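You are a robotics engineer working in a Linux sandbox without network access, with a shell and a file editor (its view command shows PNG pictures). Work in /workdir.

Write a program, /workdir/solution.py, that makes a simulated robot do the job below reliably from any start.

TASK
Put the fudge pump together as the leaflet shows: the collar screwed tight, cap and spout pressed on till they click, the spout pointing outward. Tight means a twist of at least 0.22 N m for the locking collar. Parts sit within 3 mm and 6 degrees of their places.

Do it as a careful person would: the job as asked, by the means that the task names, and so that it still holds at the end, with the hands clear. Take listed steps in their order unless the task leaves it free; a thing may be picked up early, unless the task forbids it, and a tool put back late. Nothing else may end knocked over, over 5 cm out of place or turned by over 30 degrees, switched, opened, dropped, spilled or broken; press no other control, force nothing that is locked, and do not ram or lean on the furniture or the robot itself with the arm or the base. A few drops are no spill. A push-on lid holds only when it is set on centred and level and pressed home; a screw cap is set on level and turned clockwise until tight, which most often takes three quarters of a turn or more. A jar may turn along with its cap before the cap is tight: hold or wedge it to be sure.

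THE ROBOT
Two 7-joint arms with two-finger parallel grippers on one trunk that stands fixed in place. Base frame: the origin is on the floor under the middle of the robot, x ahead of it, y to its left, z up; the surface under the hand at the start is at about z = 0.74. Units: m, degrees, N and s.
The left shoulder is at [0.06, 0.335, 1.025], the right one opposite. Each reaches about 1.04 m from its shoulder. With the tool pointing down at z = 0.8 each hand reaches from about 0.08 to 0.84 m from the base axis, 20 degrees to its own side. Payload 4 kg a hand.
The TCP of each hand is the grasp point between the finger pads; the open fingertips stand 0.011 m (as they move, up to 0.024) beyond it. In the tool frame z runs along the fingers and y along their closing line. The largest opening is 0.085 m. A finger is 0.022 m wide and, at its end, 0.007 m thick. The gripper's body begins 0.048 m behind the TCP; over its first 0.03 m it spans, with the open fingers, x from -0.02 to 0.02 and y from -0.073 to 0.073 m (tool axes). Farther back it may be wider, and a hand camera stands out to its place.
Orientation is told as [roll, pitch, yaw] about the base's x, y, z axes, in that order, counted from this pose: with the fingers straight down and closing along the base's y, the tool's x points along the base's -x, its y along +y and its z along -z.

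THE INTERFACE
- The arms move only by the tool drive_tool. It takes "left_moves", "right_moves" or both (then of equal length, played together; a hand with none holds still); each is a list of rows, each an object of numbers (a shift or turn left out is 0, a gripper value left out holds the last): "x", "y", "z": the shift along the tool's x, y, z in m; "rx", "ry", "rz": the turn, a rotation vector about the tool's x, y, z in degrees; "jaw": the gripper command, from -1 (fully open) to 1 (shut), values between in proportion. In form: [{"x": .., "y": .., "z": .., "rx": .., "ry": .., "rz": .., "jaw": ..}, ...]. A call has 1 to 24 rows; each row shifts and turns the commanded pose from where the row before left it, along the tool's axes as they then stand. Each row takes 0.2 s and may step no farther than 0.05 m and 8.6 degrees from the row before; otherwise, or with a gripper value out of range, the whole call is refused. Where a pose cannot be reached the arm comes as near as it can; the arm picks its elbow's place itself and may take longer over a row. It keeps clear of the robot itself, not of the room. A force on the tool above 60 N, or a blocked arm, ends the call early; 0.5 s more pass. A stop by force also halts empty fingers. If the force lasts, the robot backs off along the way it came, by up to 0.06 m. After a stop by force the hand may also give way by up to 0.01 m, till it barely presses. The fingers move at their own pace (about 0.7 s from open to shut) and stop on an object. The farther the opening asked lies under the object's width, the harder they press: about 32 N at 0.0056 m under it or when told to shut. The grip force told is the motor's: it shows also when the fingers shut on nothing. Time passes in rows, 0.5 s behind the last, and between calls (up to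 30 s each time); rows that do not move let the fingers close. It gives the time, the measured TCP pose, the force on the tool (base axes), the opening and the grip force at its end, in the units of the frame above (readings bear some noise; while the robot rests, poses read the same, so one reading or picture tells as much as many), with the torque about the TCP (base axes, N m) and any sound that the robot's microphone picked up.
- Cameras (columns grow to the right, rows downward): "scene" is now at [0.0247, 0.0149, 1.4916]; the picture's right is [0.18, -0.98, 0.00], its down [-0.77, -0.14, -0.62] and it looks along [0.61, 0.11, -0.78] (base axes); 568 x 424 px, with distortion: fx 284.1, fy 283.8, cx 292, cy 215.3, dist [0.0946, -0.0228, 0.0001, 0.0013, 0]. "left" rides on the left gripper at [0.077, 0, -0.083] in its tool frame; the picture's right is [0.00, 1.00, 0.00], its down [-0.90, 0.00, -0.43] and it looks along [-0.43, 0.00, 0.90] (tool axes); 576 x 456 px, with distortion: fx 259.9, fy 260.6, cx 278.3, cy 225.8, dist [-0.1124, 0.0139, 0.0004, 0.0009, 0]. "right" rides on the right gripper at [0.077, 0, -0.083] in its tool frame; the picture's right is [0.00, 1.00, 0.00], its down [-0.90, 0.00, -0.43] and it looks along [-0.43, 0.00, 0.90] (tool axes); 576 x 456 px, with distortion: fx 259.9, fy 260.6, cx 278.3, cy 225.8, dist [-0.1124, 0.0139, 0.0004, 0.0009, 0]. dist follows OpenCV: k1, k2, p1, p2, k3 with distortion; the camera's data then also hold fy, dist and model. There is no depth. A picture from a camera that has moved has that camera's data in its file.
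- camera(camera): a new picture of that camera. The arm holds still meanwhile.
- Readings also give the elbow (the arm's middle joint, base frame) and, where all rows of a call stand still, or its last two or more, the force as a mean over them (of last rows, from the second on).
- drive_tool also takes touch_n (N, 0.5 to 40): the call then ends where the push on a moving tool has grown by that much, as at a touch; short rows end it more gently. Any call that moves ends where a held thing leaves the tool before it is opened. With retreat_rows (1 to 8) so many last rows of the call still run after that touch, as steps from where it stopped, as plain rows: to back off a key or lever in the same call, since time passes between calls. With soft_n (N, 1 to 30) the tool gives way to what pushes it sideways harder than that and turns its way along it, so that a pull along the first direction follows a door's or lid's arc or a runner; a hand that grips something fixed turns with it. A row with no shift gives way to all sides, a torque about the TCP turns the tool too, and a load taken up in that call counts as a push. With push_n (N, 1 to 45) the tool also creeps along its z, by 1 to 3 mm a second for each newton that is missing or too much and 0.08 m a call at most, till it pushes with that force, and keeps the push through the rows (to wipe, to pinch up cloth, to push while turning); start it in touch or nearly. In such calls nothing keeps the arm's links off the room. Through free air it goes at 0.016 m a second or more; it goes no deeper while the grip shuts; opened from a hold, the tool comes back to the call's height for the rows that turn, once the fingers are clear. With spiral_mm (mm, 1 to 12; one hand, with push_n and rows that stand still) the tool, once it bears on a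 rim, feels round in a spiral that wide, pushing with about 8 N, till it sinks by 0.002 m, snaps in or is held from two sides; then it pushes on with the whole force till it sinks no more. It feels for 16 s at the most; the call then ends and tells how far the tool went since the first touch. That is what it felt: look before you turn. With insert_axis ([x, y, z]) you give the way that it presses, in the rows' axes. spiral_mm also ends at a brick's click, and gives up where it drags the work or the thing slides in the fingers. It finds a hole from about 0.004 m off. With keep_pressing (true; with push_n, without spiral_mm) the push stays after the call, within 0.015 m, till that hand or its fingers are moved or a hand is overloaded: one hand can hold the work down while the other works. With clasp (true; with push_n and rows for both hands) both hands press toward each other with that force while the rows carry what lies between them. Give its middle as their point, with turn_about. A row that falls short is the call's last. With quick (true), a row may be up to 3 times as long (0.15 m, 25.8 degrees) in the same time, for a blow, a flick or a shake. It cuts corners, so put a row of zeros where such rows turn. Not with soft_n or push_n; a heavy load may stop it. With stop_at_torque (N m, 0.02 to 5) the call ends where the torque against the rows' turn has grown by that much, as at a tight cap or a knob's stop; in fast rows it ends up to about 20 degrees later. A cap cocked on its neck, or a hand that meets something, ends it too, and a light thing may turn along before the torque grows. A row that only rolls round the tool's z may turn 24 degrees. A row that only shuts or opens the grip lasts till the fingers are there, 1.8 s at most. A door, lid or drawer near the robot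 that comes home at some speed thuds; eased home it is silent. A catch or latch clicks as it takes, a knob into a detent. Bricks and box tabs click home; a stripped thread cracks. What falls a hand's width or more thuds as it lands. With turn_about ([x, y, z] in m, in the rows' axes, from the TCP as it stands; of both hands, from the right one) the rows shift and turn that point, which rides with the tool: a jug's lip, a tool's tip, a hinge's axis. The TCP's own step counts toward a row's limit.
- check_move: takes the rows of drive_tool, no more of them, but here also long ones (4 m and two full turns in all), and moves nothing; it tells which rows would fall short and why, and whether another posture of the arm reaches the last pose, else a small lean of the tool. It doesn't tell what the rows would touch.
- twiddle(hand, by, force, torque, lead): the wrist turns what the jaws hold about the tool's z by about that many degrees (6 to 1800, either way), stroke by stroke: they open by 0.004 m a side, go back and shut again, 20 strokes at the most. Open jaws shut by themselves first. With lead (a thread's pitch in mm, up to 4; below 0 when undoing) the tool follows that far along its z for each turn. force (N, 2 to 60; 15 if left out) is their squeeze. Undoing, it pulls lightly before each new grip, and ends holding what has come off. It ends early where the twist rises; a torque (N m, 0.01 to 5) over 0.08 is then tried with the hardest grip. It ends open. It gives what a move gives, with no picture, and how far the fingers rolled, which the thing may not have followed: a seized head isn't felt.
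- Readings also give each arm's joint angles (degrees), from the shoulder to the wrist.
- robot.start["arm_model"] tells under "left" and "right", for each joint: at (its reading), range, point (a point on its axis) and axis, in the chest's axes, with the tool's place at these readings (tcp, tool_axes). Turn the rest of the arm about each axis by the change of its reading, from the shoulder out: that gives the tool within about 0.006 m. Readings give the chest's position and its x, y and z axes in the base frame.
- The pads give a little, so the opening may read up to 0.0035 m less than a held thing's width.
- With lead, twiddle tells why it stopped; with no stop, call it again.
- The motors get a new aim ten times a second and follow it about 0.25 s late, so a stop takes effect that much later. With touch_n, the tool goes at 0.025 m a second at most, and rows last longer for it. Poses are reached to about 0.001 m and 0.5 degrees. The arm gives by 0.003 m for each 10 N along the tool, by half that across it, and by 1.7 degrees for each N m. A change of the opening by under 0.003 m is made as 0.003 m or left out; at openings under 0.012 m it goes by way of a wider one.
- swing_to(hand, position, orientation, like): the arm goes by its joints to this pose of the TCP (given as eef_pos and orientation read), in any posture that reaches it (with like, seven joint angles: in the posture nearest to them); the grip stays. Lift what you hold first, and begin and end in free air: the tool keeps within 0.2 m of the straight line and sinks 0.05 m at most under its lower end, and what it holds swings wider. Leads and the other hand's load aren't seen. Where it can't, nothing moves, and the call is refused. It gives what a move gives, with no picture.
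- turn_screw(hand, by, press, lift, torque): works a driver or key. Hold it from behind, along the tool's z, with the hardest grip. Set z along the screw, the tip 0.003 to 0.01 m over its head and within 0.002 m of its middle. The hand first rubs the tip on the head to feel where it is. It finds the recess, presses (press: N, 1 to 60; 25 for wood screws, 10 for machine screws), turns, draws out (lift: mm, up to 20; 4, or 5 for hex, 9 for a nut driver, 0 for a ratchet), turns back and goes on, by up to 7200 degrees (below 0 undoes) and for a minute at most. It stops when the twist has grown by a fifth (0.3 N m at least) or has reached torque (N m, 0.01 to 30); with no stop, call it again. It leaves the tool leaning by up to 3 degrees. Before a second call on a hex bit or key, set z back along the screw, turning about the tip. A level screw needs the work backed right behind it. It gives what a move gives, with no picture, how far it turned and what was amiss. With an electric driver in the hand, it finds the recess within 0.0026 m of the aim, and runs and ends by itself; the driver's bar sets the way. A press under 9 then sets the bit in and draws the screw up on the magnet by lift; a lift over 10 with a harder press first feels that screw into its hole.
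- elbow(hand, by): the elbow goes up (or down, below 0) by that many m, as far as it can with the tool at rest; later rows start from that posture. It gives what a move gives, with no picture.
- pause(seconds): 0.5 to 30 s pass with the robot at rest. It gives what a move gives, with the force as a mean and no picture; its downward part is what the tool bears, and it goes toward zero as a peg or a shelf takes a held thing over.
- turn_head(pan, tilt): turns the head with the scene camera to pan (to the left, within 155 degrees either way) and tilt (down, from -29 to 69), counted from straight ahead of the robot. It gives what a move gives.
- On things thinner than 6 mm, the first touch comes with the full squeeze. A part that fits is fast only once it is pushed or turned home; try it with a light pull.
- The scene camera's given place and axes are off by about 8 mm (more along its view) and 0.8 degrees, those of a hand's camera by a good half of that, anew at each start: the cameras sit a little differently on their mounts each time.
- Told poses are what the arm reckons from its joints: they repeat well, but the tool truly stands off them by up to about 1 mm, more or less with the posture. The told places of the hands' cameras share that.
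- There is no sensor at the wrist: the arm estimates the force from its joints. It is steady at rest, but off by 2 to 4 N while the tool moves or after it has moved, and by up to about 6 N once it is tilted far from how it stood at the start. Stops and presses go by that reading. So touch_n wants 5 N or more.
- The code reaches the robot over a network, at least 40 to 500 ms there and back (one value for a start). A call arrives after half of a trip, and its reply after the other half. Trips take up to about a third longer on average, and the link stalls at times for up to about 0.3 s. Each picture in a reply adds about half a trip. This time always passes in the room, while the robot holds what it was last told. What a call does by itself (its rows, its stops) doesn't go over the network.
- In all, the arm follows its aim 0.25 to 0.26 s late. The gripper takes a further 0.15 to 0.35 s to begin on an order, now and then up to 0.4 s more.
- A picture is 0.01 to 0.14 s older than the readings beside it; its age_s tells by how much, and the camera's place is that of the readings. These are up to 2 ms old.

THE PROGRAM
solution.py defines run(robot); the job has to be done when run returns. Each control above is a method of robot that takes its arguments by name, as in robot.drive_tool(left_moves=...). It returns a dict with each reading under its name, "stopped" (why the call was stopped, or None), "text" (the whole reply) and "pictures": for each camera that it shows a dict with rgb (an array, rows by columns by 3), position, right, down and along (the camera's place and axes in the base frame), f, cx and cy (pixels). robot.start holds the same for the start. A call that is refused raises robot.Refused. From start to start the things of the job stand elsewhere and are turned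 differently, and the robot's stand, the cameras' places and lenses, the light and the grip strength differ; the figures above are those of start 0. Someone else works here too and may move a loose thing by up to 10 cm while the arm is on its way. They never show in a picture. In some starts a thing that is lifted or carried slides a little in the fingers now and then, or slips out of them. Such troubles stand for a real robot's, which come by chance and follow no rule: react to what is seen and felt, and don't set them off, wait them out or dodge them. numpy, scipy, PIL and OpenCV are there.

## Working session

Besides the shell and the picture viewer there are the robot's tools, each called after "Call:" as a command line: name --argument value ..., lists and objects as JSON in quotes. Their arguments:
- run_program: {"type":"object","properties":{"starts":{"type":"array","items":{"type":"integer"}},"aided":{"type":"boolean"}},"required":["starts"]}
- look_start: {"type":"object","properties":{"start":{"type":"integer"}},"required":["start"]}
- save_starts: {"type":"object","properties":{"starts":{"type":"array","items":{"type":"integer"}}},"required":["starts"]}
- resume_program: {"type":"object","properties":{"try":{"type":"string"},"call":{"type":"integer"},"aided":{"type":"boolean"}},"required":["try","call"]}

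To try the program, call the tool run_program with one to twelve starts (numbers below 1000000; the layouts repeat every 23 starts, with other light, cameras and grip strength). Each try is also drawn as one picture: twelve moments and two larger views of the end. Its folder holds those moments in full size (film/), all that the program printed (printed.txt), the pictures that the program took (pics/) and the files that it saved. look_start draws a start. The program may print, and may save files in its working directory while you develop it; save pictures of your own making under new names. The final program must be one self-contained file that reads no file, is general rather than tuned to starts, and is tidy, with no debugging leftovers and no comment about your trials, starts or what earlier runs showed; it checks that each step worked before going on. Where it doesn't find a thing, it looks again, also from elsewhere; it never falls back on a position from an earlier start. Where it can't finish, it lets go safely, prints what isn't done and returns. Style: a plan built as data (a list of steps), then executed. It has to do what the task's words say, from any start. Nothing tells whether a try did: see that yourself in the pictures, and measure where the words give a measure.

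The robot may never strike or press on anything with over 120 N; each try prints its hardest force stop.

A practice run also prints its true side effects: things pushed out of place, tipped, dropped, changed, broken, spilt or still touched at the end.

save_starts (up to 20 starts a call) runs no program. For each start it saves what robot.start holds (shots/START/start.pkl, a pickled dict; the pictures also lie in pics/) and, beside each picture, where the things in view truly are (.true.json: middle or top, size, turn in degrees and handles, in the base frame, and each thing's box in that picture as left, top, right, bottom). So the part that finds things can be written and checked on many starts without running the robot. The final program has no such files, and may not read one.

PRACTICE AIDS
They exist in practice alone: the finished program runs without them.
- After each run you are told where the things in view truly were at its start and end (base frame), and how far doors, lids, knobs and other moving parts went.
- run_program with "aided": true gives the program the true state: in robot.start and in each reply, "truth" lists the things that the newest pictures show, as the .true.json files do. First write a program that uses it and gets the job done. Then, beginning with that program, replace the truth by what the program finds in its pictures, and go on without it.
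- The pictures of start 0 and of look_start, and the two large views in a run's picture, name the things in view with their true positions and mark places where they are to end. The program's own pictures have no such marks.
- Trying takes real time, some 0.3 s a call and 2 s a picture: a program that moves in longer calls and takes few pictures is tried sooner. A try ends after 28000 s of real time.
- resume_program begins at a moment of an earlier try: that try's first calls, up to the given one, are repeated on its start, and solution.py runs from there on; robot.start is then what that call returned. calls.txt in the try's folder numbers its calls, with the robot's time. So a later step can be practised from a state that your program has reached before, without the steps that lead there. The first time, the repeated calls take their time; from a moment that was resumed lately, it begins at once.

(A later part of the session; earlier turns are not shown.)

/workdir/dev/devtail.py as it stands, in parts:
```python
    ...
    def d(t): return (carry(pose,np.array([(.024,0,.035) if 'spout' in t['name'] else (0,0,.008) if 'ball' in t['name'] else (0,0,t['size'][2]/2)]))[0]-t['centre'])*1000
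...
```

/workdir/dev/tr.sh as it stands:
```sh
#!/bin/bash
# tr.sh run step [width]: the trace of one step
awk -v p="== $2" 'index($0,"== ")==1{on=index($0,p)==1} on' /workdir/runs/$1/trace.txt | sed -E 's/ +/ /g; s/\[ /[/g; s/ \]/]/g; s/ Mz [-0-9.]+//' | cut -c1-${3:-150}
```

```bash
cd /workdir && dev/tr.sh 024_start59 "put the first ring" 170 | grep -v "picture\|swing" | head -24; dev/tr.sh 024_start55 "press the cap" 170 | grep -v "picture\|swing\|drive 1 \[" | tail -n +9 | head -60
```

```text
== put the first ring on 648
 searched first ring 3v 0.04 score 0.75 err [1. -0.4 0.] tilt 0.0/0 0.3s
 searched first ring 3v 0.28 score 0.75 err [1. -0.4 0.] tilt 0.0/0 0.3s
 refit first ring err [0.9 -0.4 -0.1] tilt 0.0/0 
 picking first ring aside=False left cost 1.4 swivel 0 w 25.7 lean 35 bearing -124 1.6s
 665 t976 l drive 1 jaw [530.8 122.5 811.7] F [1.4 0.3 -0.2] w 37.1 
 refit first ring err [0.6 -0.3 -0.1] tilt 0.0/0 
 669 t979 l drive 2 [520.3 109. 787.4] F [0.9 0.3 -0.4] w 37.1 
 671 t981 l drive 1 [521.2 108.4 787.5] F [0.4 0.2 -0.8] w 37.1 
 673 t984 l drive 5 {'touch_n': 8} [512.3 96.9 767.] F [-0.3 0.5 0.] w 37.1 
 675 t986 l drive 1 jaw [512.4 96.8 767.2] F [-0.3 0.5 0.1] w 0.0 
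 SETBACK the fingers did not shut on the first ring as they should
 678 t990 l drive 1 jaw [512.4 96.9 767.1] F [-0.3 0.6 0.] w 11.9 
 680 t993 l drive 5 [526.9 118.4 804.3] F [-1.9 -0.9 -0.4] w 11.9 
 685 t1007 l drive 1 jaw [403.4 159.9 998.1] F [-0.6 0.5 -0.4] w 85.3 
 715 t1047 r drive 1 jaw [403.1 -100. 998.8] F [-3.2 -2.1 -0.3] w 85.3 
 searched first ring 12v 0.59 score 0.66 err [1.1 0. 0.] tilt 0.0/0 1.6s
 refit first ring err [1.1 0.1 -0.3] tilt 0.0/0 
 searched first ring 3v 0.04 score 0.74 err [1. -0.4 0.] tilt 0.0/0 0.3s
 searched first ring 3v 0.28 score 0.74 err [1. -0.4 0.] tilt 0.0/0 0.3s
 refit first ring err [1. -0.5 -0.1] tilt 0.0/0 
 picking first ring aside=False left cost 1.5 swivel 0 w 25.7 lean 35 bearing -113 1.9s
 756 t1107 l drive 1 jaw [585.6 157.3 812.2] F [1.4 0.7 0.8] w 37.4 
 refit first ring err [0.5 -0.4 -0.2] tilt 0.0/0 
 864 t1454 r drive 6 {'touch_n': 8} [518.6 0.1 781.2] F [1.9 -0.5 -0.1] w 49.1 
 866 t1457 r drive 1 jaw [518.7 0. 781.7] F [0.2 0. 1.2] w 37.6 
 868 t1460 r drive 4 [517.9 -0.5 811.3] F [-0.7 -0.5 0.3] w 37.6 
 sight_load cap err [-1.7 -0.8 -2.3] tilt 0.3/9 like 0.49 held [-14.4 -0. 32.3] 35.2 
 refit body err [0. 0.5 0.] tilt 0.0/0 yaw -0.6 
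 rod_offset [-0.9 -0.8 0.] err [-0.4 0.1 0.] tilt 0.0/0 
 876 t1478 r drive 4 [646.3 151.8 973.6] F [1. -0.1 -0.5] w 37.6 
 sight_load cap err [-1.2 -0.8 -2.2] tilt 0.0/9 like 0.48 held [-14.3 -0. 32.] 35.4 
 888 t1493 r drive 8 {'touch_n': 7} [646.6 151.6 963.4] F [0.6 -1. 0.8] w 37.6 stopped in row 6 (right): TOUCH 
 above 13.0 
 890 t1503 r drive 2 {'push_n': 8, 'spiral_mm': 3, 'T': [(149.0, 0.861), (-94.0, 0.798)]} [643.8 148.9 950.3] F [1.1 -0.2 0.4] w 37.6 stopped in row 2 (right): it sank an
 above 0.1 
 892 t1508 r drive 12 {'touch_n': 16} [644.7 149.9 950.3] F [0.8 0.2 0.7] w 37.6 stopped in row 12 (right): TOUCH 
 above 0.3 
 SETBACK the cap stopped 0.3 mm short of its seat
 895 t1512 r drive 3 [643.8 149.2 979.5] F [1.8 -0.4 -2.4] w 37.6 
 sight_load cap err [0.1 -1.1 -1.7] tilt 0.1/9 like 0.41 held [-14.1 -0. 31.9] 35.5 
 refit body err [0.3 0.7 0.] tilt 0.0/0 yaw 0.0 
 rod_offset [0.5 0.2 0.] err [-0.6 0.8 0.] tilt 0.0/0 
 903 t1527 r drive 4 [653.6 148.9 972.8] F [0.6 -0.7 0.8] w 37.6 
 sight_load cap err [-0.7 -1.1 -1.3] tilt 0.2/9 like 0.38 held [-14. -0. 31.7] 35.6 
 915 t1541 r drive 8 {'touch_n': 7} [652.9 149.1 963.6] F [0.9 -0.3 0.2] w 37.6 stopped in row 5 (right): TOUCH 
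 above 13.7 
 917 t1552 r drive 2 {'push_n': 8, 'spiral_mm': 3, 'T': [(149.0, 0.861), (-94.0, 0.798)]} [652.7 144.4 950.8] F [0.6 -0.6 0.5] w 37.6 stopped in row 2 (right): it sank an
 above 1.2 
 919 t1557 r drive 12 {'touch_n': 16} [653.1 145.1 949.6] F [0.9 0.3 2.7] w 37.6 stopped in row 12 (right): TOUCH 
 above 0.5 
 above 0.9 
 SETBACK the cap stopped 0.5 mm short of its seat
 924 t1564 r drive 4 [653.2 144.6 980.3] F [1.7 -0.8 -1.1] w 37.6 
 sight_load cap err [-0.6 -1.5 -1.6] tilt 0.1/8 like 0.52 held [-13.9 -0. 31.6] 35.7 
 932 t1576 r drive 4 [488.7 192.7 813.5] F [1. -1.5 -0.8] w 37.6 
 934 t1581 r drive 15 {'touch_n': 7} [489.5 193.6 774.1] F [-0.3 -1.6 5.8] w 37.6 
 above 0.1 
 938 t1586 r drive 1 jaw [488.5 193.1 772.4] F [-0.3 0.3 0.1] w 49.1 
 940 t1589 r drive 5 [489.3 166.4 809.3] F [1.2 0.4 -0.7] w 49.1 
 searched cap 3v 0.04 score 0.42 err [-0.3 -2.5 -0.4] tilt 12.3/0 0.3s
 searched cap 3v 0.28 score 0.42 err [-0.3 -2.5 -0.4] tilt 12.3/0 0.3s
 refit cap err [-0.1 -2.1 -0.2] tilt 10.4/0 
 picking cap aside=False left cost 0.4 swivel 0 w 37.1 lean 35 bearing -98 2.1s
 961 t1630 l drive 1 jaw [498.8 253.5 812.5] F [-4.9 1.5 -1.8] w 49.1 
 refit cap err [-0.3 -1.8 -0.1] tilt 7.6/0 
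 965 t1635 l drive 2 [494.8 230.6 792.5] F [-2.4 0.2 -0.8] w 49.1 
 973 t1645 l drive 6 {'touch_n': 8} [492. 214.4 774.9] F [-3.1 0.9 -2.6] w 49.1 
 977 t1650 l drive 1 jaw [492.2 213.6 773.4] F [-3.4 0.8 -1.3] w 37.6 
 979 t1653 l drive 4 [492.1 213.8 803.8] F [-2.1 0.1 -1.6] w 37.6 
 sight_load cap err [1.6 -0.4 0.3] tilt 0.2/8 like 0.58 held [-14. -0. 31.3] 35.1 
 refit body err [0.3 0.3 0.1] tilt 0.0/0 yaw -0.6 
 rod_offset [-0.8 -0.1 -0.] err [-0.1 -0.8 0.1] tilt 0.0/0 
 987 t1674 l drive 4 [646.4 153.6 972.3] F [2.5 -1.3 -1.7] w 37.6 
 sight_load cap err [1.6 0.2 0.6] tilt 0.1/7 like 0.56 held [-14. -0. 31.1] 35.2 
 1001 t1691 l drive 8 {'touch_n': 7} [646.7 152.8 964.5] F [2.1 -0.5 -1.] w 37.6 stopped in row 5 (left): TOUCH 
 above 15.1 
 1003 t1696 l drive 2 {'push_n': 8, 'spiral_mm': 3, 'T': [(149.0, 0.861), (-94.0, 0.798)]} [647.9 152.9 949.3] F [2.2 -1.3 0.2] w 37.6 stopped in row 2 (left): it sank an
 above -0.2 
 1005 t1700 l drive 12 {'touch_n': 16} [649.1 153.2 949.6] F [3.1 -1.4 0.1] w 37.6 stopped in row 10 (left): TOUCH snap 
 above 0.1 
 above 0.9 
 1009 t1705 l drive 1 jaw [648.2 152.5 950.8] F [2.3 -2. -0.7] w 48.8 
 1011 t1708 l drive 5 [622.8 143.5 986.9] F [2.9 0.5 -0.3] w 48.8 
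```

```bash
cd /workdir && grep -H "refit" runs/02[14]_start*/trace.txt | grep -v "ball\|body" | python -c "
import sys,re
for l in sys.stdin:
    m=re.search(r'tilt ([\d.]+)/(\d+)',l)
    if m:
        a,b=float(m[1]),float(m[2])
        if min(abs(a-b),abs(180-a-b))>3: print(re.sub(r' +',' ',l.strip()).replace('runs/','').replace('/trace.txt: refit',''))
"; cat dev/mont.py | head -20
```

```text
021_start23 spring err [-0.1 3.1 3.3] tilt 11.1/0
021_start23 spring err [-0.3 3.2 3.3] tilt 12.1/0
021_start23 spout err [1.1 0.7 0.9] tilt 95.8/101 yaw -0.5
021_start23 spout err [0.8 0.8 0.9] tilt 95.4/101 yaw -0.2
021_start27 spout err [ 1.7 0.7 -1.3] tilt 94.6/103 yaw 8.2
021_start30 collar err [ 0.6 1. -0.2] tilt 6.3/10
021_start42 spring err [1.2 5.2 5.4] tilt 10.8/0
021_start42 spring err [1.5 5.5 6.1] tilt 10.9/0
021_start44 spout err [ 1.9 -0.1 0.3] tilt 105.7/110 yaw 0.1
021_start44 spout err [1.5 0.2 0.8] tilt 105.6/110 yaw 0.9
024_start51 spout err [2.1 2.1 1.2] tilt 97.8/101 yaw -1.5
024_start51 spout err [1.9 2.2 0.7] tilt 97.9/101 yaw -1.8
024_start52 second ring err [-1. 0.6 -5. ] tilt 0.0/26
024_start52 second ring err [-1.3 0.6 -5. ] tilt 0.0/26
024_start55 spout err [ 0.5 0.8 -0.1] tilt 99.6/103 yaw 0.3
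024_start55 cap err [ 2.5 -0.7 -2.9] tilt 10.4/0
024_start55 cap err [ 1.4 -0.3 -1.6] tilt 8.3/0
024_start55 cap err [-0.1 -2.1 -0.2] tilt 10.4/0
024_start55 cap err [-0.3 -1.8 -0.1] tilt 7.6/0
024_start55 spout err [ 1.1 1.1 -0.1] tilt 98.2/103 yaw -0.5
024_start55 spout err [1. 0.8 0.5] tilt 97.5/103 yaw -0.6
import sys,cv2,numpy as np,glob
def mont(ims,cols):
    h=max(i.shape[0] for i in ims); w=max(i.shape[1] for i in ims)
    rows=(len(ims)+cols-1)//cols
    o=np.zeros((rows*h,cols*w,3),np.uint8)
    for k,i in enumerate(ims): o[k//cols*h:k//cols*h+i.shape[0],k%cols*w:k%cols*w+i.shape[1]]=i
    return o
if __name__=='__main__':
    out,cols,sc=sys.argv[1],int(sys.argv[2]),float(sys.argv[3])
    ims=[]
    for f in sys.argv[4:]:
        im=cv2.imread(f)
        if 'left' in f or 'right' in f: im=im[::-1,::-1]
        im=cv2.resize(im,None,fx=sc,fy=sc,interpolation=cv2.INTER_CUBIC if sc>1 else cv2.INTER_AREA)
        cv2.putText(im,f.split('/')[-1][:-4],(5,20),0,0.6,(0,0,255),2)
        ims.append(im)
    cv2.imwrite(out,mont(ims,cols))
```

```bash
cd /workdir; wc -l src/*; cat src/00_geometry.py src/10_shapes.py
```

```text
   94 src/00_geometry.py
  228 src/10_shapes.py
  223 src/20_vision.py
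  273 src/25_search.py
  233 src/30_arm.py
  194 src/40_planning.py
  409 src/50_job.py
   82 src/60_plan.py
 1736 total
from dataclasses import dataclass
from functools import cached_property
from itertools import product

import cv2
import numpy as np
from scipy.spatial.transform import Rotation

X, Y, Z = np.eye(3)
MM = 0.001
TABLE = 0.740
BOARD = 8 * MM
OPEN = 85 * MM


# ---------------------------------------------------------------- geometry

def turn(axis, angle):
    """Rotation matrices about unit axes, by angles in degrees."""
    vector = np.asarray(axis, float) * np.asarray(angle, float)[..., None]
    return Rotation.from_rotvec(vector.reshape(-1, 3), degrees=True).as_matrix().reshape(vector.shape + (3,))


def frame(rotation=np.eye(3), place=(0, 0, 0)):
    """4 x 4 poses from rotations and places."""
    rotation, place = np.asarray(rotation, float), np.asarray(place, float)
    pose = np.zeros(np.broadcast_shapes(rotation.shape[:-2], place.shape[:-1]) + (4, 4))
    pose[..., :3, :3], pose[..., :3, 3], pose[..., 3, 3] = rotation, place, 1
    return pose


def shift(by):
    return frame(place=by)


def spin(angle):
    return frame(turn(Z, angle))


def inverse(pose):
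    return np.linalg.inv(pose)


def carry(pose, points):
    """Points (n x 3) taken along by one pose or by a stack of poses."""
    return points @ np.swapaxes(pose[..., :3, :3], -1, -2) + pose[..., None, :3, 3]


def unit(vectors):
    return vectors / (np.linalg.norm(vectors, axis=-1, keepdims=True) + 1e-12)


def tilt(pose):
    """Angle between a pose's z and the vertical."""
    return np.degrees(np.arccos(np.clip(pose[..., 2, 2], -1, 1)))


def heading(vector):
    return np.degrees(np.arctan2(vector[..., 1], vector[..., 0]))


def wrapped(angle):
    return (angle + 180) % 360 - 180


def aligned(source, target):
    """The least rotation that takes one unit vector to another."""
    axis = np.cross(source, target)
    size = np.linalg.norm(axis)
    return turn(axis / size if size > 1e-9 else X, np.degrees(np.arctan2(size, source @ target)))


def levelled(pose):
    return frame(aligned(pose[:3, 2], Z) @ pose[:3, :3], pose[:3, 3])


def nudged(pose, step, pivot):
    """Poses shifted by step[:3] and turned by the rotation vector step[3:] about their own point pivot."""
    rotation = turn(step[..., 3:], np.degrees(1)) @ pose[..., :3, :3]
    return frame(rotation, pose[..., :3, 3] + step[..., :3] + (pose[..., :3, :3] - rotation) @ pivot)


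def leaning(bearing, lean):
    """Tool axes with the camera's side toward bearing and the fingers swung that way from straight down."""
    return turn(Z, bearing) @ turn(Y, -np.asarray(lean, float)) @ np.diag([1.0, -1, -1])


def spread(count):
    """Directions spread evenly over the sphere, from the top down."""
    k = np.arange(count) + 0.5
    z = 1 - 2 * k / count
    return np.c_[np.sqrt(1 - z * z) * np.cos(2.39996 * k), np.sqrt(1 - z * z) * np.sin(2.39996 * k), z]


# ---------------------------------------------------------------- what the things look like

class Shape:
    """Solids and visible edges of a rigid thing in its own frame. The builders take millimetres.

    An edge sample is a point, a tangent and a radius: with a radius, the edge is the outline of a round
    surface about that point and tangent, and so moves with the viewpoint.
    """
    SIGHTS = spread(400)

    def __init__(self, colour="plain", spacing=3.0, sparkle=0.0):
        self.colour, self.spacing, self.sparkle = colour, spacing, sparkle
        self.edges = np.zeros((0, 7))
        self.solids = []
        self.sketches = {}

    def _samples(self, points, tangents, radius=0.0):
        tangents = np.broadcast_to(unit(np.asarray(tangents, float)), points.shape)
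        for signed in {radius, -radius}:
            self.edges = np.r_[self.edges, np.c_[points * MM, tangents, np.full(len(points), signed * MM)]]
        return self

    def solid(self, kind, centre, half, rotation=np.eye(3)):
        self.solids.append((kind, frame(rotation, np.multiply(centre, MM)), np.multiply(half, MM)))
        return self

    def line(self, a, b, radius=0.0):
        a, b = np.asarray(a, float), np.asarray(b, float)
        count = max(1, round(np.linalg.norm(b - a) / self.spacing))
        return self._samples(a + np.outer((np.arange(count) + 0.5) / count, b - a), b - a, radius)

    def rim(self, z, radius, x=0, y=0, wire=0.0):
        spokes = turn(Z, np.linspace(0, 360, max(16, round(6.3 * radius / self.spacing)), endpoint=False)) @ X
        return self._samples(spokes * radius + (x, y, z), np.cross(Z, spokes), wire)

    def drum(self, low, high, radius, x=0, y=0, rims=(0, 1)):
        for end in rims:
            self.rim((low, high)[end], radius, x, y)
        return self.pipe([(x, y, low), (x, y, high)], radius)

    def pipe(self, path, radius):
        path = np.asarray(path, float)
        for a, b in zip(path, path[1:]):
            self.solid("drum", (a + b) / 2, (radius, radius, np.linalg.norm(b - a) / 2), aligned(Z, unit(b - a)))
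            self.line(a, b, radius)
        return self

    def halo(self, z, radius, count):
        return self._samples(np.tile(Z * z, (count, 1)), spread(2 * count)[:count], radius)

    def ball(self, radius, count=24):
        return self.halo(radius, radius, count).solid("ball", Z * radius, (radius,) * 3)

    def coil(self, height, radius, wire, turns):
        wound = np.linspace(0, turns, 24 * turns)
        rise = np.interp(wound, [0.75, turns - 0.75], [wire, height - wire])
        path = turn(Z, 360 * wound) @ X * radius + np.outer(rise, Z)
        self._samples(path, np.gradient(path, axis=0))
        return self.solid("cage", Z * height / 2, (radius + wire, radius + wire, height / 2))

    def block(self, x, y, z):
        corners = [(x[0], y[0], z[1]), (x[1], y[0], z[1]), (x[1], y[1], z[1]), (x[0], y[1], z[1])]
        for a, b in zip(corners, corners[1:] + corners[:1]):
            self.line(a, b)
        return self.solid("block", np.mean([x, y, z], 1), np.ptp([x, y, z], axis=1) / 2)

    def plus(self, other, pose, edges=True):
        """A new shape of this and another; without its edges, the other only hides things."""
        both = Shape(self.colour, self.spacing, self.sparkle)
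        moved = np.c_[carry(pose, other.edges[:, :3]), other.edges[:, 3:6] @ pose[:3, :3].T, other.edges[:, 6]]
        both.edges = np.r_[self.edges, moved] if edges else self.edges
        both.solids = self.solids + [(kind, pose @ place, half) for kind, place, half in other.solids]
        return both

    @cached_property
    def hulls(self):
        """Points that span each solid."""
        disc = np.r_[turn(Z, np.arange(0, 360, 22.5)) @ X, np.zeros((1, 3))]
        forms = {"block": np.array(list(product(np.linspace(-1, 1, 7), repeat=3))), "ball": spread(40)}
        return [carry(place, forms.get(kind, np.r_[disc - Z, disc, disc + Z]) * half)
                for kind, place, half in self.solids]

    @cached_property
    def skin(self):
        return np.concatenate(self.hulls)

    def hides(self, points, eye):
        """Which points lie behind this shape's round solids for an eye."""
        hidden = np.zeros(len(points), bool)
        for kind, place, half in self.solids:
            if kind == "drum":
                start = (points - place[:3, 3]) @ place[:3, :3]
                way = (eye - points) @ place[:3, :3] + 1e-12
                radius, reach = half[0] - 0.4 * MM, half[2] - 0.2 * MM
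                a, b = (way[:, :2] ** 2).sum(1), (start[:, :2] * way[:, :2]).sum(1)
                square = b * b - a * ((start[:, :2] ** 2).sum(1) - radius ** 2)
                root = np.sqrt(np.maximum(square, 0))
                ends = np.sort([(-reach - start[:, 2]) / way[:, 2], (reach - start[:, 2]) / way[:, 2]], axis=0)
                entry = np.maximum(np.maximum((-b - root) / a, ends[0]), 0)
                hidden |= (square > 0) & (entry < np.minimum((root - b) / a, ends[1]))
        return hidden

    def outline(self, eye):
        """Points and tangents of the edges that an eye sees."""
        points, tangents, radius = self.edges[:, :3], self.edges[:, 3:6], self.edges[:, 6:]
        sight = eye - points
        across = sight - tangents * (sight * tangents).sum(1, keepdims=True)
        sine = np.minimum(np.abs(radius) / (np.linalg.norm(across, axis=1, keepdims=True) + 1e-9), 1)
        across = unit(across)
        points = points + np.abs(radius) * sine * across + radius * np.sqrt(1 - sine ** 2) * np.cross(tangents, across)
        seen = ~self.hides(points, eye) & (np.abs((unit(sight) * tangents).sum(1)) < 0.95)
        return points[seen], tangents[seen]

    def seen_from(self, pose, view):
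        """A shape that has just the edges that a view shows of this one at a pose."""
        seen = Shape(self.colour)
        seen.edges = np.pad(np.hstack(self.outline((inverse(pose) @ view.pose)[:3, 3])), ((0, 0), (0, 1)))
        return seen

    def sketch(self, eyes, count):
        """For each eye, so many samples of the outline from the nearest stock viewpoint."""
        middle = self.edges[:, :3].mean(0)
        sights, which = np.unique(np.argmax((eyes - middle).astype("f") @ self.SIGHTS.T.astype("f"), 1),
                                  return_inverse=True)
        for sight in sights:
            if (sight, count) not in self.sketches:
                samples = np.hstack(self.outline(middle + 0.25 * self.SIGHTS[sight]))
                samples = samples if len(samples) else self.edges[:, :6]
                self.sketches[sight, count] = samples[np.linspace(0, len(samples) - 1, count).astype(int)].astype("f")
        return np.array([self.sketches[sight, count] for sight in sights])[which]

    def distance(self, points):
        """Signed distance from points to the solids."""
        least = np.full(points.shape[:-1], np.inf)
        for kind, place, half in self.solids:
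            local = np.abs((points - place[:3, 3]) @ place[:3, :3])
            if kind == "block":
                beyond = local - half
            elif kind == "ball":
                beyond = np.linalg.norm(local, axis=-1, keepdims=True) - half[0]
            else:
                beyond = np.stack([np.hypot(local[..., 0], local[..., 1]) - half[0], local[..., 2] - half[2]], -1)
            least = np.minimum(least, np.linalg.norm(np.maximum(beyond, 0), axis=-1) + np.minimum(beyond.max(-1), 0))
        return least


def leaflet_shape():
    """A tent card: x runs from the middle of its front foot to the back."""
    sheet = Shape(spacing=10).block((0, 300), (-210, 210), (-2, 0)).line((99, -202, 0), (99, 202, 0))
    columns = ((-202, 8, 290), (-101, 99, 290), (-51, 8, 99), (0, 99, 290), (101, 8, 290), (202, 8, 290))
    for column, low, high in columns:
        sheet.line((low, column, 0), (high, column, 0))
    return Shape().plus(sheet, frame(turn(Y, -62))).solid("block", (167, 0, 132), (2, 210, 135), turn(Y, -11))


def board_shape(length, width, ribs, studs):
    board = Shape("teal", 8).block((-length / 2, length / 2), (-width / 2, width / 2), (0, 8))
    for x, y, height in ribs:
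        board.block(x, y, (8, height))
    for x, y, radius, height in studs:
        board.drum(8, height, radius, x, y, rims=(1,))
    return board


BODY = (Shape(spacing=4).drum(0, 8, 58).drum(8, 96, 21.7, -12, rims=()).drum(96, 100, 27.4, -12)
        .drum(100, 116, 22.2, -12, rims=(1,)).rim(116, 17.4, -12).drum(8, 114, 10.5, 34, rims=(1,)).rim(114, 7.5, 34))
BALL = Shape(sparkle=2).ball(8, 10).halo(12, 4.4, 10).halo(12, 2, 10)    # with the lamps' glint in its upper half
SPRING = Shape(sparkle=0.5).coil(50, 15.7, 1.1, 7).rim(1.1, 15.7, wire=1.8).rim(48.9, 15.7, wire=1.8)
PLUNGER = Shape().drum(0, 18, 16.9).drum(18, 116.5, 5.8, rims=(1,))
COVER = Shape(spacing=5).drum(0, 3, 70, rims=(1,)).rim(3, 22.6, -6.5).rim(3, 11, 39.5).drum(3, 19, 7.3, -54.5)
COLLAR = Shape().drum(0, 19.5, 26.6).drum(19.5, 34, 19.5, rims=(1,)).rim(34, 6.7)
RING = Shape("yellow").drum(0, 14, 13).rim(14, 6.5).rim(0, 6.5)
CAP = Shape("dark").drum(0, 17.5, 11.4, rims=(0,)).drum(17.5, 29, 18.7).solid("drum", (0, 0, 30), (10, 10, 3))
SPOUT = (Shape().drum(0, 21, 14.5).rim(0, 11.3).rim(11, 14.5)
         .pipe([(0, 0, 21), (0, 0, 52), (3.5, 0, 58.7), (10, 0, 62), (42, 0, 63.3), (50, 0, 59.5), (56, 0, 42)], 5.9))
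SMALL_BOARD = board_shape(220, 160, [((78, 82), (34, 50), 64)],
                          [(-76, 38, 18, 13), (-8, 42, 4, 15), (46, 42, 9.5, 17), (-72, -48, 9, 14.5),
                           (-24, -48, 7.5, 14.5), (26, -49, 4, 15), (76, -49, 4, 15)])
LARGE_BOARD = board_shape(230, 170, [((-81, -3), (32, 40), 16), ((-81, -3), (-40, -32), 16)],
                          [(75, 43, 22, 22), (75, -43, 10, 20)])
LEAFLET = leaflet_shape()
ROD = Shape(spacing=2).drum(-30, -1.5, 5.8, rims=(1,))
FINISHED = Shape().drum(100, 119, 70, -5.5).drum(119, 138, 27, -12).drum(138, 209, 19, -12)
BARREL, TUBE = -12, 34
NECK_TOP, TUBE_TOP, ROD_TOP = 116, 114, 190


def fingertip(opening):
    """How far the fingertips stand beyond the TCP."""
    return np.interp(opening, [0, 0.02, 0.04, 0.06, OPEN], [0.0241, 0.0242, 0.0225, 0.0189, 0.011])


def hand_pieces(opening):
    """Points on each convex piece of the gripper in the tool frame; the two pads come first."""
    y, tip = opening / 2 / MM, fingertip(opening) / MM
    bend = np.interp(opening, [0, OPEN], [0, 1])
    knee = np.array([54 + 9 * bend, -62 - 22 * bend])
    profiles = [(11, [(y, tip), (y + 7, tip), (y + 13, tip - 37), (y, tip - 37)]),
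                (13.5, [(y + 1, tip - 37), (y + 15, tip - 33), (y + 32, tip - 49), (y + 24, tip - 59)]),
                (19.5, [(y + 1, tip - 41), (y + 14, tip - 41), (20, -79), (6, -73)]),
                (13.5, [(y + 19, tip - 48), (y + 32, tip - 49), knee + (8, 0), knee - (8, 4)]),
                (20, [(0, -48), (24, -48), (37, -78), (0, -78)])]
    pieces = []
    for half, corners in profiles:
        corners = np.array(corners, float)
        spacing = 12 if pieces else 6
        ring = np.concatenate([np.linspace(a, b, int(np.linalg.norm(b - a) / spacing) + 1, endpoint=False)
                               for a, b in zip(corners, np.roll(corners, -1, 0))])
        side = np.array([(x, *point) for x in np.linspace(-half, half, 3 if pieces else 5) for point in ring]) * MM
        pieces += [side, side * (1, -1, 1)]
    return pieces


def hand_spheres(opening):
    """Spheres (centre and radius) that stand for the gripper, its camera and the wrist, with their safety margins."""
    fingers = [np.c_[piece, np.full(len(piece), MM if k < 2 else 2.5 * MM)]
               for k, piece in enumerate(hand_pieces(opening))]
    wrist = [(0, 0, -110, 42), (0, 0, -150, 47), (0, 0, -200, 50), (0, 0, -255, 52), (77, 12, -94, 24),
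             (77, -12, -94, 24), (45, 0, -108, 26), (55, 0, -160, 30), (-48, 0, -112, 26)]
    return np.concatenate(fingers + [np.array(wrist) * MM])


def placed(poses, spheres):
    """Spheres taken along by a stack of poses."""
    centres = carry(poses, spheres[:, :3])
    return np.concatenate([centres, np.broadcast_to(spheres[:, 3:], centres.shape[:-1] + (1,))], -1)
```

```bash
cd /workdir; cat src/20_vision.py
```

```text
# ---------------------------------------------------------------- seeing

MOUNT = frame(np.array([[0, 1, 0], [-0.9032, 0, -0.4293], [-0.4293, 0, 0.9032]]).T, (0.077, 0, -0.083))
FINGER_EDGES = MM * np.array([
    [7.55, -42.6, 11, -4.62, -42.6, 11], [-11, -42.6, 5.07, -11, -42.6, -25.08],
    [11.58, -42.64, 10.46, 0.35, -42.47, 10.9], [17.32, -33.28, -62.64, 17.35, -38.42, -56.61],
    [12.36, -71.61, -53.29, 12.14, -73.03, -44.11], [10.51, -7.97, -48.69, 10.71, -2.62, -50.2],
    [7.08, -55.78, -22.16, 6.87, -55.89, -10.24], [7.54, -67.7, -34.19, 7.46, -62.29, -32.24],
    [-11.23, -61.23, -42.13, -11.84, -60.15, -53.25]]).reshape(-1, 2, 3)


def blurred(image, sigma):
    return cv2.GaussianBlur(image, (0, 0), sigma)


def gradients(image):
    return [cv2.Sobel(image, -1, *order, scale=1 / 8) for order in ((1, 0), (0, 1))]


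def grown(mask, by):
    return cv2.dilate(mask.astype(np.uint8), cv2.getStructuringElement(cv2.MORPH_ELLIPSE, (2 * by + 1,) * 2)) > 0


def sampled(image, pixels):
    """Bilinear samples of an image at complex pixel places (a two-dimensional array)."""
    return cv2.remap(image, pixels.real.astype("f"), pixels.imag.astype("f"), cv2.INTER_LINEAR)


class Lens:
    """Projection from a camera's frame to pixels, as complex numbers: column + row * j."""

    def __init__(self, picture):
        self.focus = (picture["f"], picture.get("fy", picture["f"]))
        self.centre = complex(picture["cx"], picture["cy"])
        self.distortion = [float(k) for k in picture.get("dist", [0] * 5)]

    def pixels(self, points):
        k1, k2, p1, p2, k3 = self.distortion
        depth = np.maximum(points[..., 2], 0.005)
        x, y = np.clip(points[..., 0] / depth, -3, 3), np.clip(points[..., 1] / depth, -3, 3)
        r2 = x * x + y * y
        scale = 1 + r2 * (k1 + r2 * (k2 + r2 * k3)) + 2 * (p1 * y + p2 * x)
        return self.focus[0] * (x * scale + p2 * r2) + 1j * self.focus[1] * (y * scale + p1 * r2) + self.centre

    def edges(self, points, tangents):
        """Pixels of edge samples, and the edges' unit normals there."""
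        pixels = self.pixels(points)
        along = self.pixels(points + 1e-4 * tangents) - pixels
        return pixels, -1j * along / (np.abs(along) + 1e-12)

    def slopes(self, points, normals, pivot):
        """How far edge samples move along their normals as the thing shifts and turns about pivot."""
        pixels = self.pixels(points)
        slope = np.stack([((self.pixels(points + 1e-5 * axis) - pixels) / (normals + 1e-12)).real / 1e-5
                          for axis in (X, Y, Z)], 1)
        return slope, np.cross(points - pivot, slope)


def calibrated_mount(pictures):
    """The camera's pose in the tool frame, from the outline of the open fingers in its pictures."""
    lens = Lens(pictures[0])
    grey = np.median([picture["rgb"].mean(2) for picture in pictures], 0).astype("f")
    ends = np.r_[FINGER_EDGES, FINGER_EDGES[:, ::-1] * (1, -1, 1)]
    points = np.linspace(ends[:, 0], ends[:, 1], 10, axis=1).reshape(-1, 3)
    tangents = np.repeat(unit(ends[:, 1] - ends[:, 0]), 10, 0)
    offsets = np.array(list(product(range(-12, 13), range(-12, 13), range(-15, 16, 3)))) * MM
    pixels, normals = lens.edges(carry(inverse(MOUNT), points[1::3]) + offsets[:, None], tangents[1::3] @ MOUNT[:3, :3])
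    soft = blurred(np.log(grey + 10), 2)
    contrast = np.tanh(sampled(soft, pixels + 4 * normals) - sampled(soft, pixels - 4 * normals)).mean(1)
    seen, grey = shift(offsets[np.argmax(contrast)]) @ inverse(MOUNT), blurred(grey, 0.7)
    drift = np.zeros(6)
    for reach in (8, 6, 4, 3, 2.5, 2.5):
        local = carry(seen, points)
        pixels, normals = lens.edges(local, tangents @ seen[:3, :3].T)
        steps = np.arange(-reach, reach + 0.1, 0.25)
        rise = np.subtract(*[sampled(grey, pixels[:, None] + normals[:, None] * (steps + d)) for d in (0.75, -0.75)])
        peak, top = rise.argmax(1), rise.max(1)
        mass = np.maximum(rise - 0.6 * top[:, None], 0) * (np.abs(steps - steps[peak, None]) < 1.6)
        good = (top > 12) & (np.abs(steps[peak]) < reach) & (pixels.real > 3) & (pixels.imag < len(grey) - 4)
        step = robust_step(np.hstack(lens.slopes(local, normals, np.zeros(3))), mass @ steps / (mass.sum(1) + 1e-9),
                           good / 0.4 ** 2, reach / 8, np.repeat([0.006, 0.006], 3), drift)
        seen, drift = frame(turn(step[3:], np.degrees(1)), step[:3]) @ seen, drift + step
    return inverse(seen)


def robust_step(slopes, misses, weights, scale, sigmas, drift):
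    """The pose change that best closes the misses, with outliers played down and a prior on the total drift."""
    step, prior = np.zeros(6), np.diag(1 / np.square(sigmas))
    for slack in (4, 2, 1, 1, 1):
        weighted = slopes.T * (weights / (1 + ((misses - slopes @ step) / (scale * slack)) ** 2))
        step = np.linalg.solve(weighted @ slopes + prior, weighted @ misses - prior @ drift)
    return step


class View:
    """One picture of a hand camera, with its place and its edge maps. Maps are kept as 16-bit fixed-point numbers."""
    COLOURS = ("teal", "yellow", "plain", "dark")
    LEVEL, ONE = 64, 8192

    def __init__(self, picture, tool, mount, opening):
        self.lens, self.tool, self.pose = Lens(picture), tool, tool @ mount
        image = blurred(picture["rgb"].astype("f"), 0.7)
        dx, dy = gradients(image)
        xx, yy, xy = (blurred((a * b).mean(2), 0.7) for a, b in ((dx, dx), (dy, dy), (dx, dy)))
        self.faint = max(3.0, 2.5 * float(np.sqrt(np.median(xx + yy))))
        self.image = np.int16(self.LEVEL * image)
        self.grain = np.int16(self.ONE * np.dstack([xx - yy, 2 * xy]) / (xx + yy + self.faint ** 2)[..., None])
        red, green, blue = np.moveaxis(image, 2, 0)
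        teal = (red < 0.7 * green) & (blue > 0.7 * green)
        yellow = (blue < 0.5 * green) & (red > 0.9 * green) & (red > 70)
        masks = [teal, yellow, ~teal & ~yellow, ~grown(image.max(2) > 95, 2)]
        self.flags = np.packbits(np.dstack(masks + list(map(grown, masks, (2, 2, 2, 5)))), 2, "little")[..., 0]
        self.hand = self.covered([carry(tool, piece) for piece in hand_pieces(opening)], 4)
        self.hand[[0, 1, -2, -1]] = self.hand[:, [0, 1, -2, -1]] = True
        self.free, self.maps = ~self.hand, {}

    def coloured(self, colour, nearly=False):
        """The free pixels that have a colour, or that lie next to it."""
        return self.free & (self.flags & 1 << self.COLOURS.index(colour) + 4 * nearly > 0)

    def covered(self, hulls, margin):
        mask = np.zeros_like(self.flags)
        for hull in hulls:
            local = carry(inverse(self.pose), hull)
            pixels = self.lens.pixels(local[3 * local[:, 2] > np.abs(local[:, :2]).max(1)])
            if len(pixels) > 2:
                cv2.fillConvexPoly(mask, cv2.convexHull(np.int32(np.round(np.c_[pixels.real, pixels.imag]))), 1)
        return grown(mask, margin)

    def exclude(self, things):
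        """From now on, pay no heed to what these things cover."""
        hulls = [carry(thing.pose, hull) for thing in things for hull in thing.shape.hulls]
        self.free, self.maps = ~self.hand & ~self.covered(hulls, 2), {}
        return self

    def at(self, image, pixels):
        rows, columns = image.shape[:2]
        return image[np.clip(pixels.imag + 0.5, 0, rows - 1).astype(int),
                     np.clip(pixels.real + 0.5, 0, columns - 1).astype(int)]

    def shows(self, points):
        """The share of the points that the picture has a free view of."""
        local = carry(inverse(self.pose), points)
        return float(np.mean(self.at(self.free, self.lens.pixels(local)) & (local[:, 2] > 0.05)))

    def sparkle(self):
        """How strongly edges of all directions meet at each pixel, as they do on small shiny things."""
        green = self.image[..., 1] / np.float32(self.LEVEL)
        dx, dy = (slope / (green + 20) * self.coloured("plain") for slope in gradients(green))
        xx, yy, xy = (blurred(a * b, 3) for a, b in ((dx, dx), (dy, dy), (dx, dy)))
        least = np.maximum(xx + yy - np.hypot(xx - yy, 2 * xy), 0)
        return least / (least + 0.04 ** 2)

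    def evidence(self, colour, blur):
        """Per pixel: edge direction (two channels), presence of such a thing, and whether the pixel counts."""
        if colour not in self.maps:
            hint = np.int16(self.ONE * (self.sparkle() if colour == "plain" else self.coloured(colour)))
            self.maps = {colour: np.dstack([self.grain * self.coloured(colour, True)[..., None], hint])}
        if blur not in self.maps:
            soft = np.dstack([blurred(self.maps[colour], blur), np.full(self.free.shape, self.ONE, np.int16)])
            self.maps = {colour: self.maps[colour], blur: soft * self.free[..., None]}
        return self.maps[blur]

    def probe(self, shape, pose, reach):
        """Slopes, misses and weights of a shape's edges against the nearest edges in the picture."""
        relative = inverse(self.pose) @ pose
        points, tangents = shape.outline(inverse(relative)[:3, 3])
        points = carry(relative, points)
        pixels, normals = self.lens.edges(points, tangents @ relative[:3, :3].T)
        free = self.at(self.free, pixels)
        if not free.any():
            return np.zeros((0, 3)), np.zeros((0, 3)), np.zeros(0), np.zeros(0)
        points, pixels, normals = points[free], pixels[free], normals[free]
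        steps = np.arange(-reach - 1.5, reach + 1.6, 0.5)
        left, mid, right = (sampled(self.image, pixels[:, None] + normals[:, None] * (steps + aside)) / self.LEVEL
                            for aside in (-1j, 0, 1j))
        profile, steps = (left + 2 * mid + right) / 4, steps[3:-3]
        across, along = (np.sqrt((change ** 2).mean(2)) / 2
                         for change in (profile[:, 4:] - profile[:, :-4], (right - left)[:, 3:-3]))
        before, here, after = across[:, :-2], across[:, 1:-1], across[:, 2:]
        usable = self.at(self.coloured(shape.colour, True), pixels[:, None] + normals[:, None] * steps)
        peaks = (here > before) & (here >= after) & (here > 1.5 * along) & usable
        best = np.argmax(peaks * np.sqrt(here) * np.exp(-(steps / reach) ** 2), 1)
        before, here, after, found = (a[np.arange(len(best)), best] for a in (before, here, after, peaks))
        misses = steps[best] + 0.25 * np.clip((after - before) / (2 * here - before - after + 1e-6), -1, 1)
        slopes = self.lens.slopes(points, normals, np.zeros(3))[0] @ self.pose[:3, :3].T
        return slopes, carry(self.pose, points), misses, found * here ** 2 / (here ** 2 + self.faint ** 2)


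def likeness(shape, poses, views, blur, count=128):
    """How well a shape's outline matches the pictures, for many poses at once: 0 by chance, 1 at best."""
    total, seen = np.zeros(len(poses)), np.zeros(len(poses))
    middles = carry(poses, shape.edges[:, :3].mean(0, keepdims=True))[:, 0]
    for view in views:
        evidence = view.evidence(shape.colour, blur)
        centre = view.lens.pixels(carry(inverse(view.pose), middles))
        inside = np.flatnonzero((np.abs(centre.real - view.lens.centre.real) < 380)
                                & (np.abs(centre.imag - view.lens.centre.imag) < 320))
        for chunk in np.array_split(inside, len(inside) // 2000 + 1) if len(inside) else ():
            relative = (inverse(view.pose) @ poses[chunk]).astype("f")
            samples = shape.sketch(-(relative[:, None, :3, 3] @ relative[:, :3, :3])[:, 0], count)
            points = carry(relative, samples[..., :3])
            tangents = samples[..., 3:] @ np.swapaxes(relative[:, :3, :3], 1, 2)
            u, v = (tangents[..., k] * points[..., 2] - points[..., k] * tangents[..., 2] for k in (0, 1))
            found = sampled(evidence, view.lens.pixels(points)) / np.float32(view.ONE)
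            match = (found[..., 0] * (v * v - u * u) - found[..., 1] * 2 * u * v) / (u * u + v * v + 1e-12)
            total[chunk] += (match + shape.sparkle * found[..., 2]).mean(1)
            seen[chunk] += found[..., 3].mean(1)
    return total / (seen + 0.25 * len(views) ** 0.5)


def refined(shape, pose, views, sigmas, pivot, axes=np.eye(3)):
    """The pose that lays a shape's edges on those in the pictures; sigmas (mm, degrees) say how far it may go."""
    sigmas, drift = np.r_[np.multiply(sigmas[:3], MM), np.radians(sigmas[3:])], np.zeros(6)
    axes = np.kron(np.eye(2), axes)
    for reach in (4, 3, 2, 2, 1.5):
        slopes, points, misses, weights = map(np.concatenate, zip(*[view.probe(shape, pose, reach) for view in views]))
        slopes = np.c_[slopes, np.cross(points - carry(pose, pivot[None]), slopes)] @ axes
        step = robust_step(slopes, misses, weights / 2, reach / 3, sigmas, drift)
        pose, drift = nudged(pose, axes @ step, pivot), drift + step
    return pose
```

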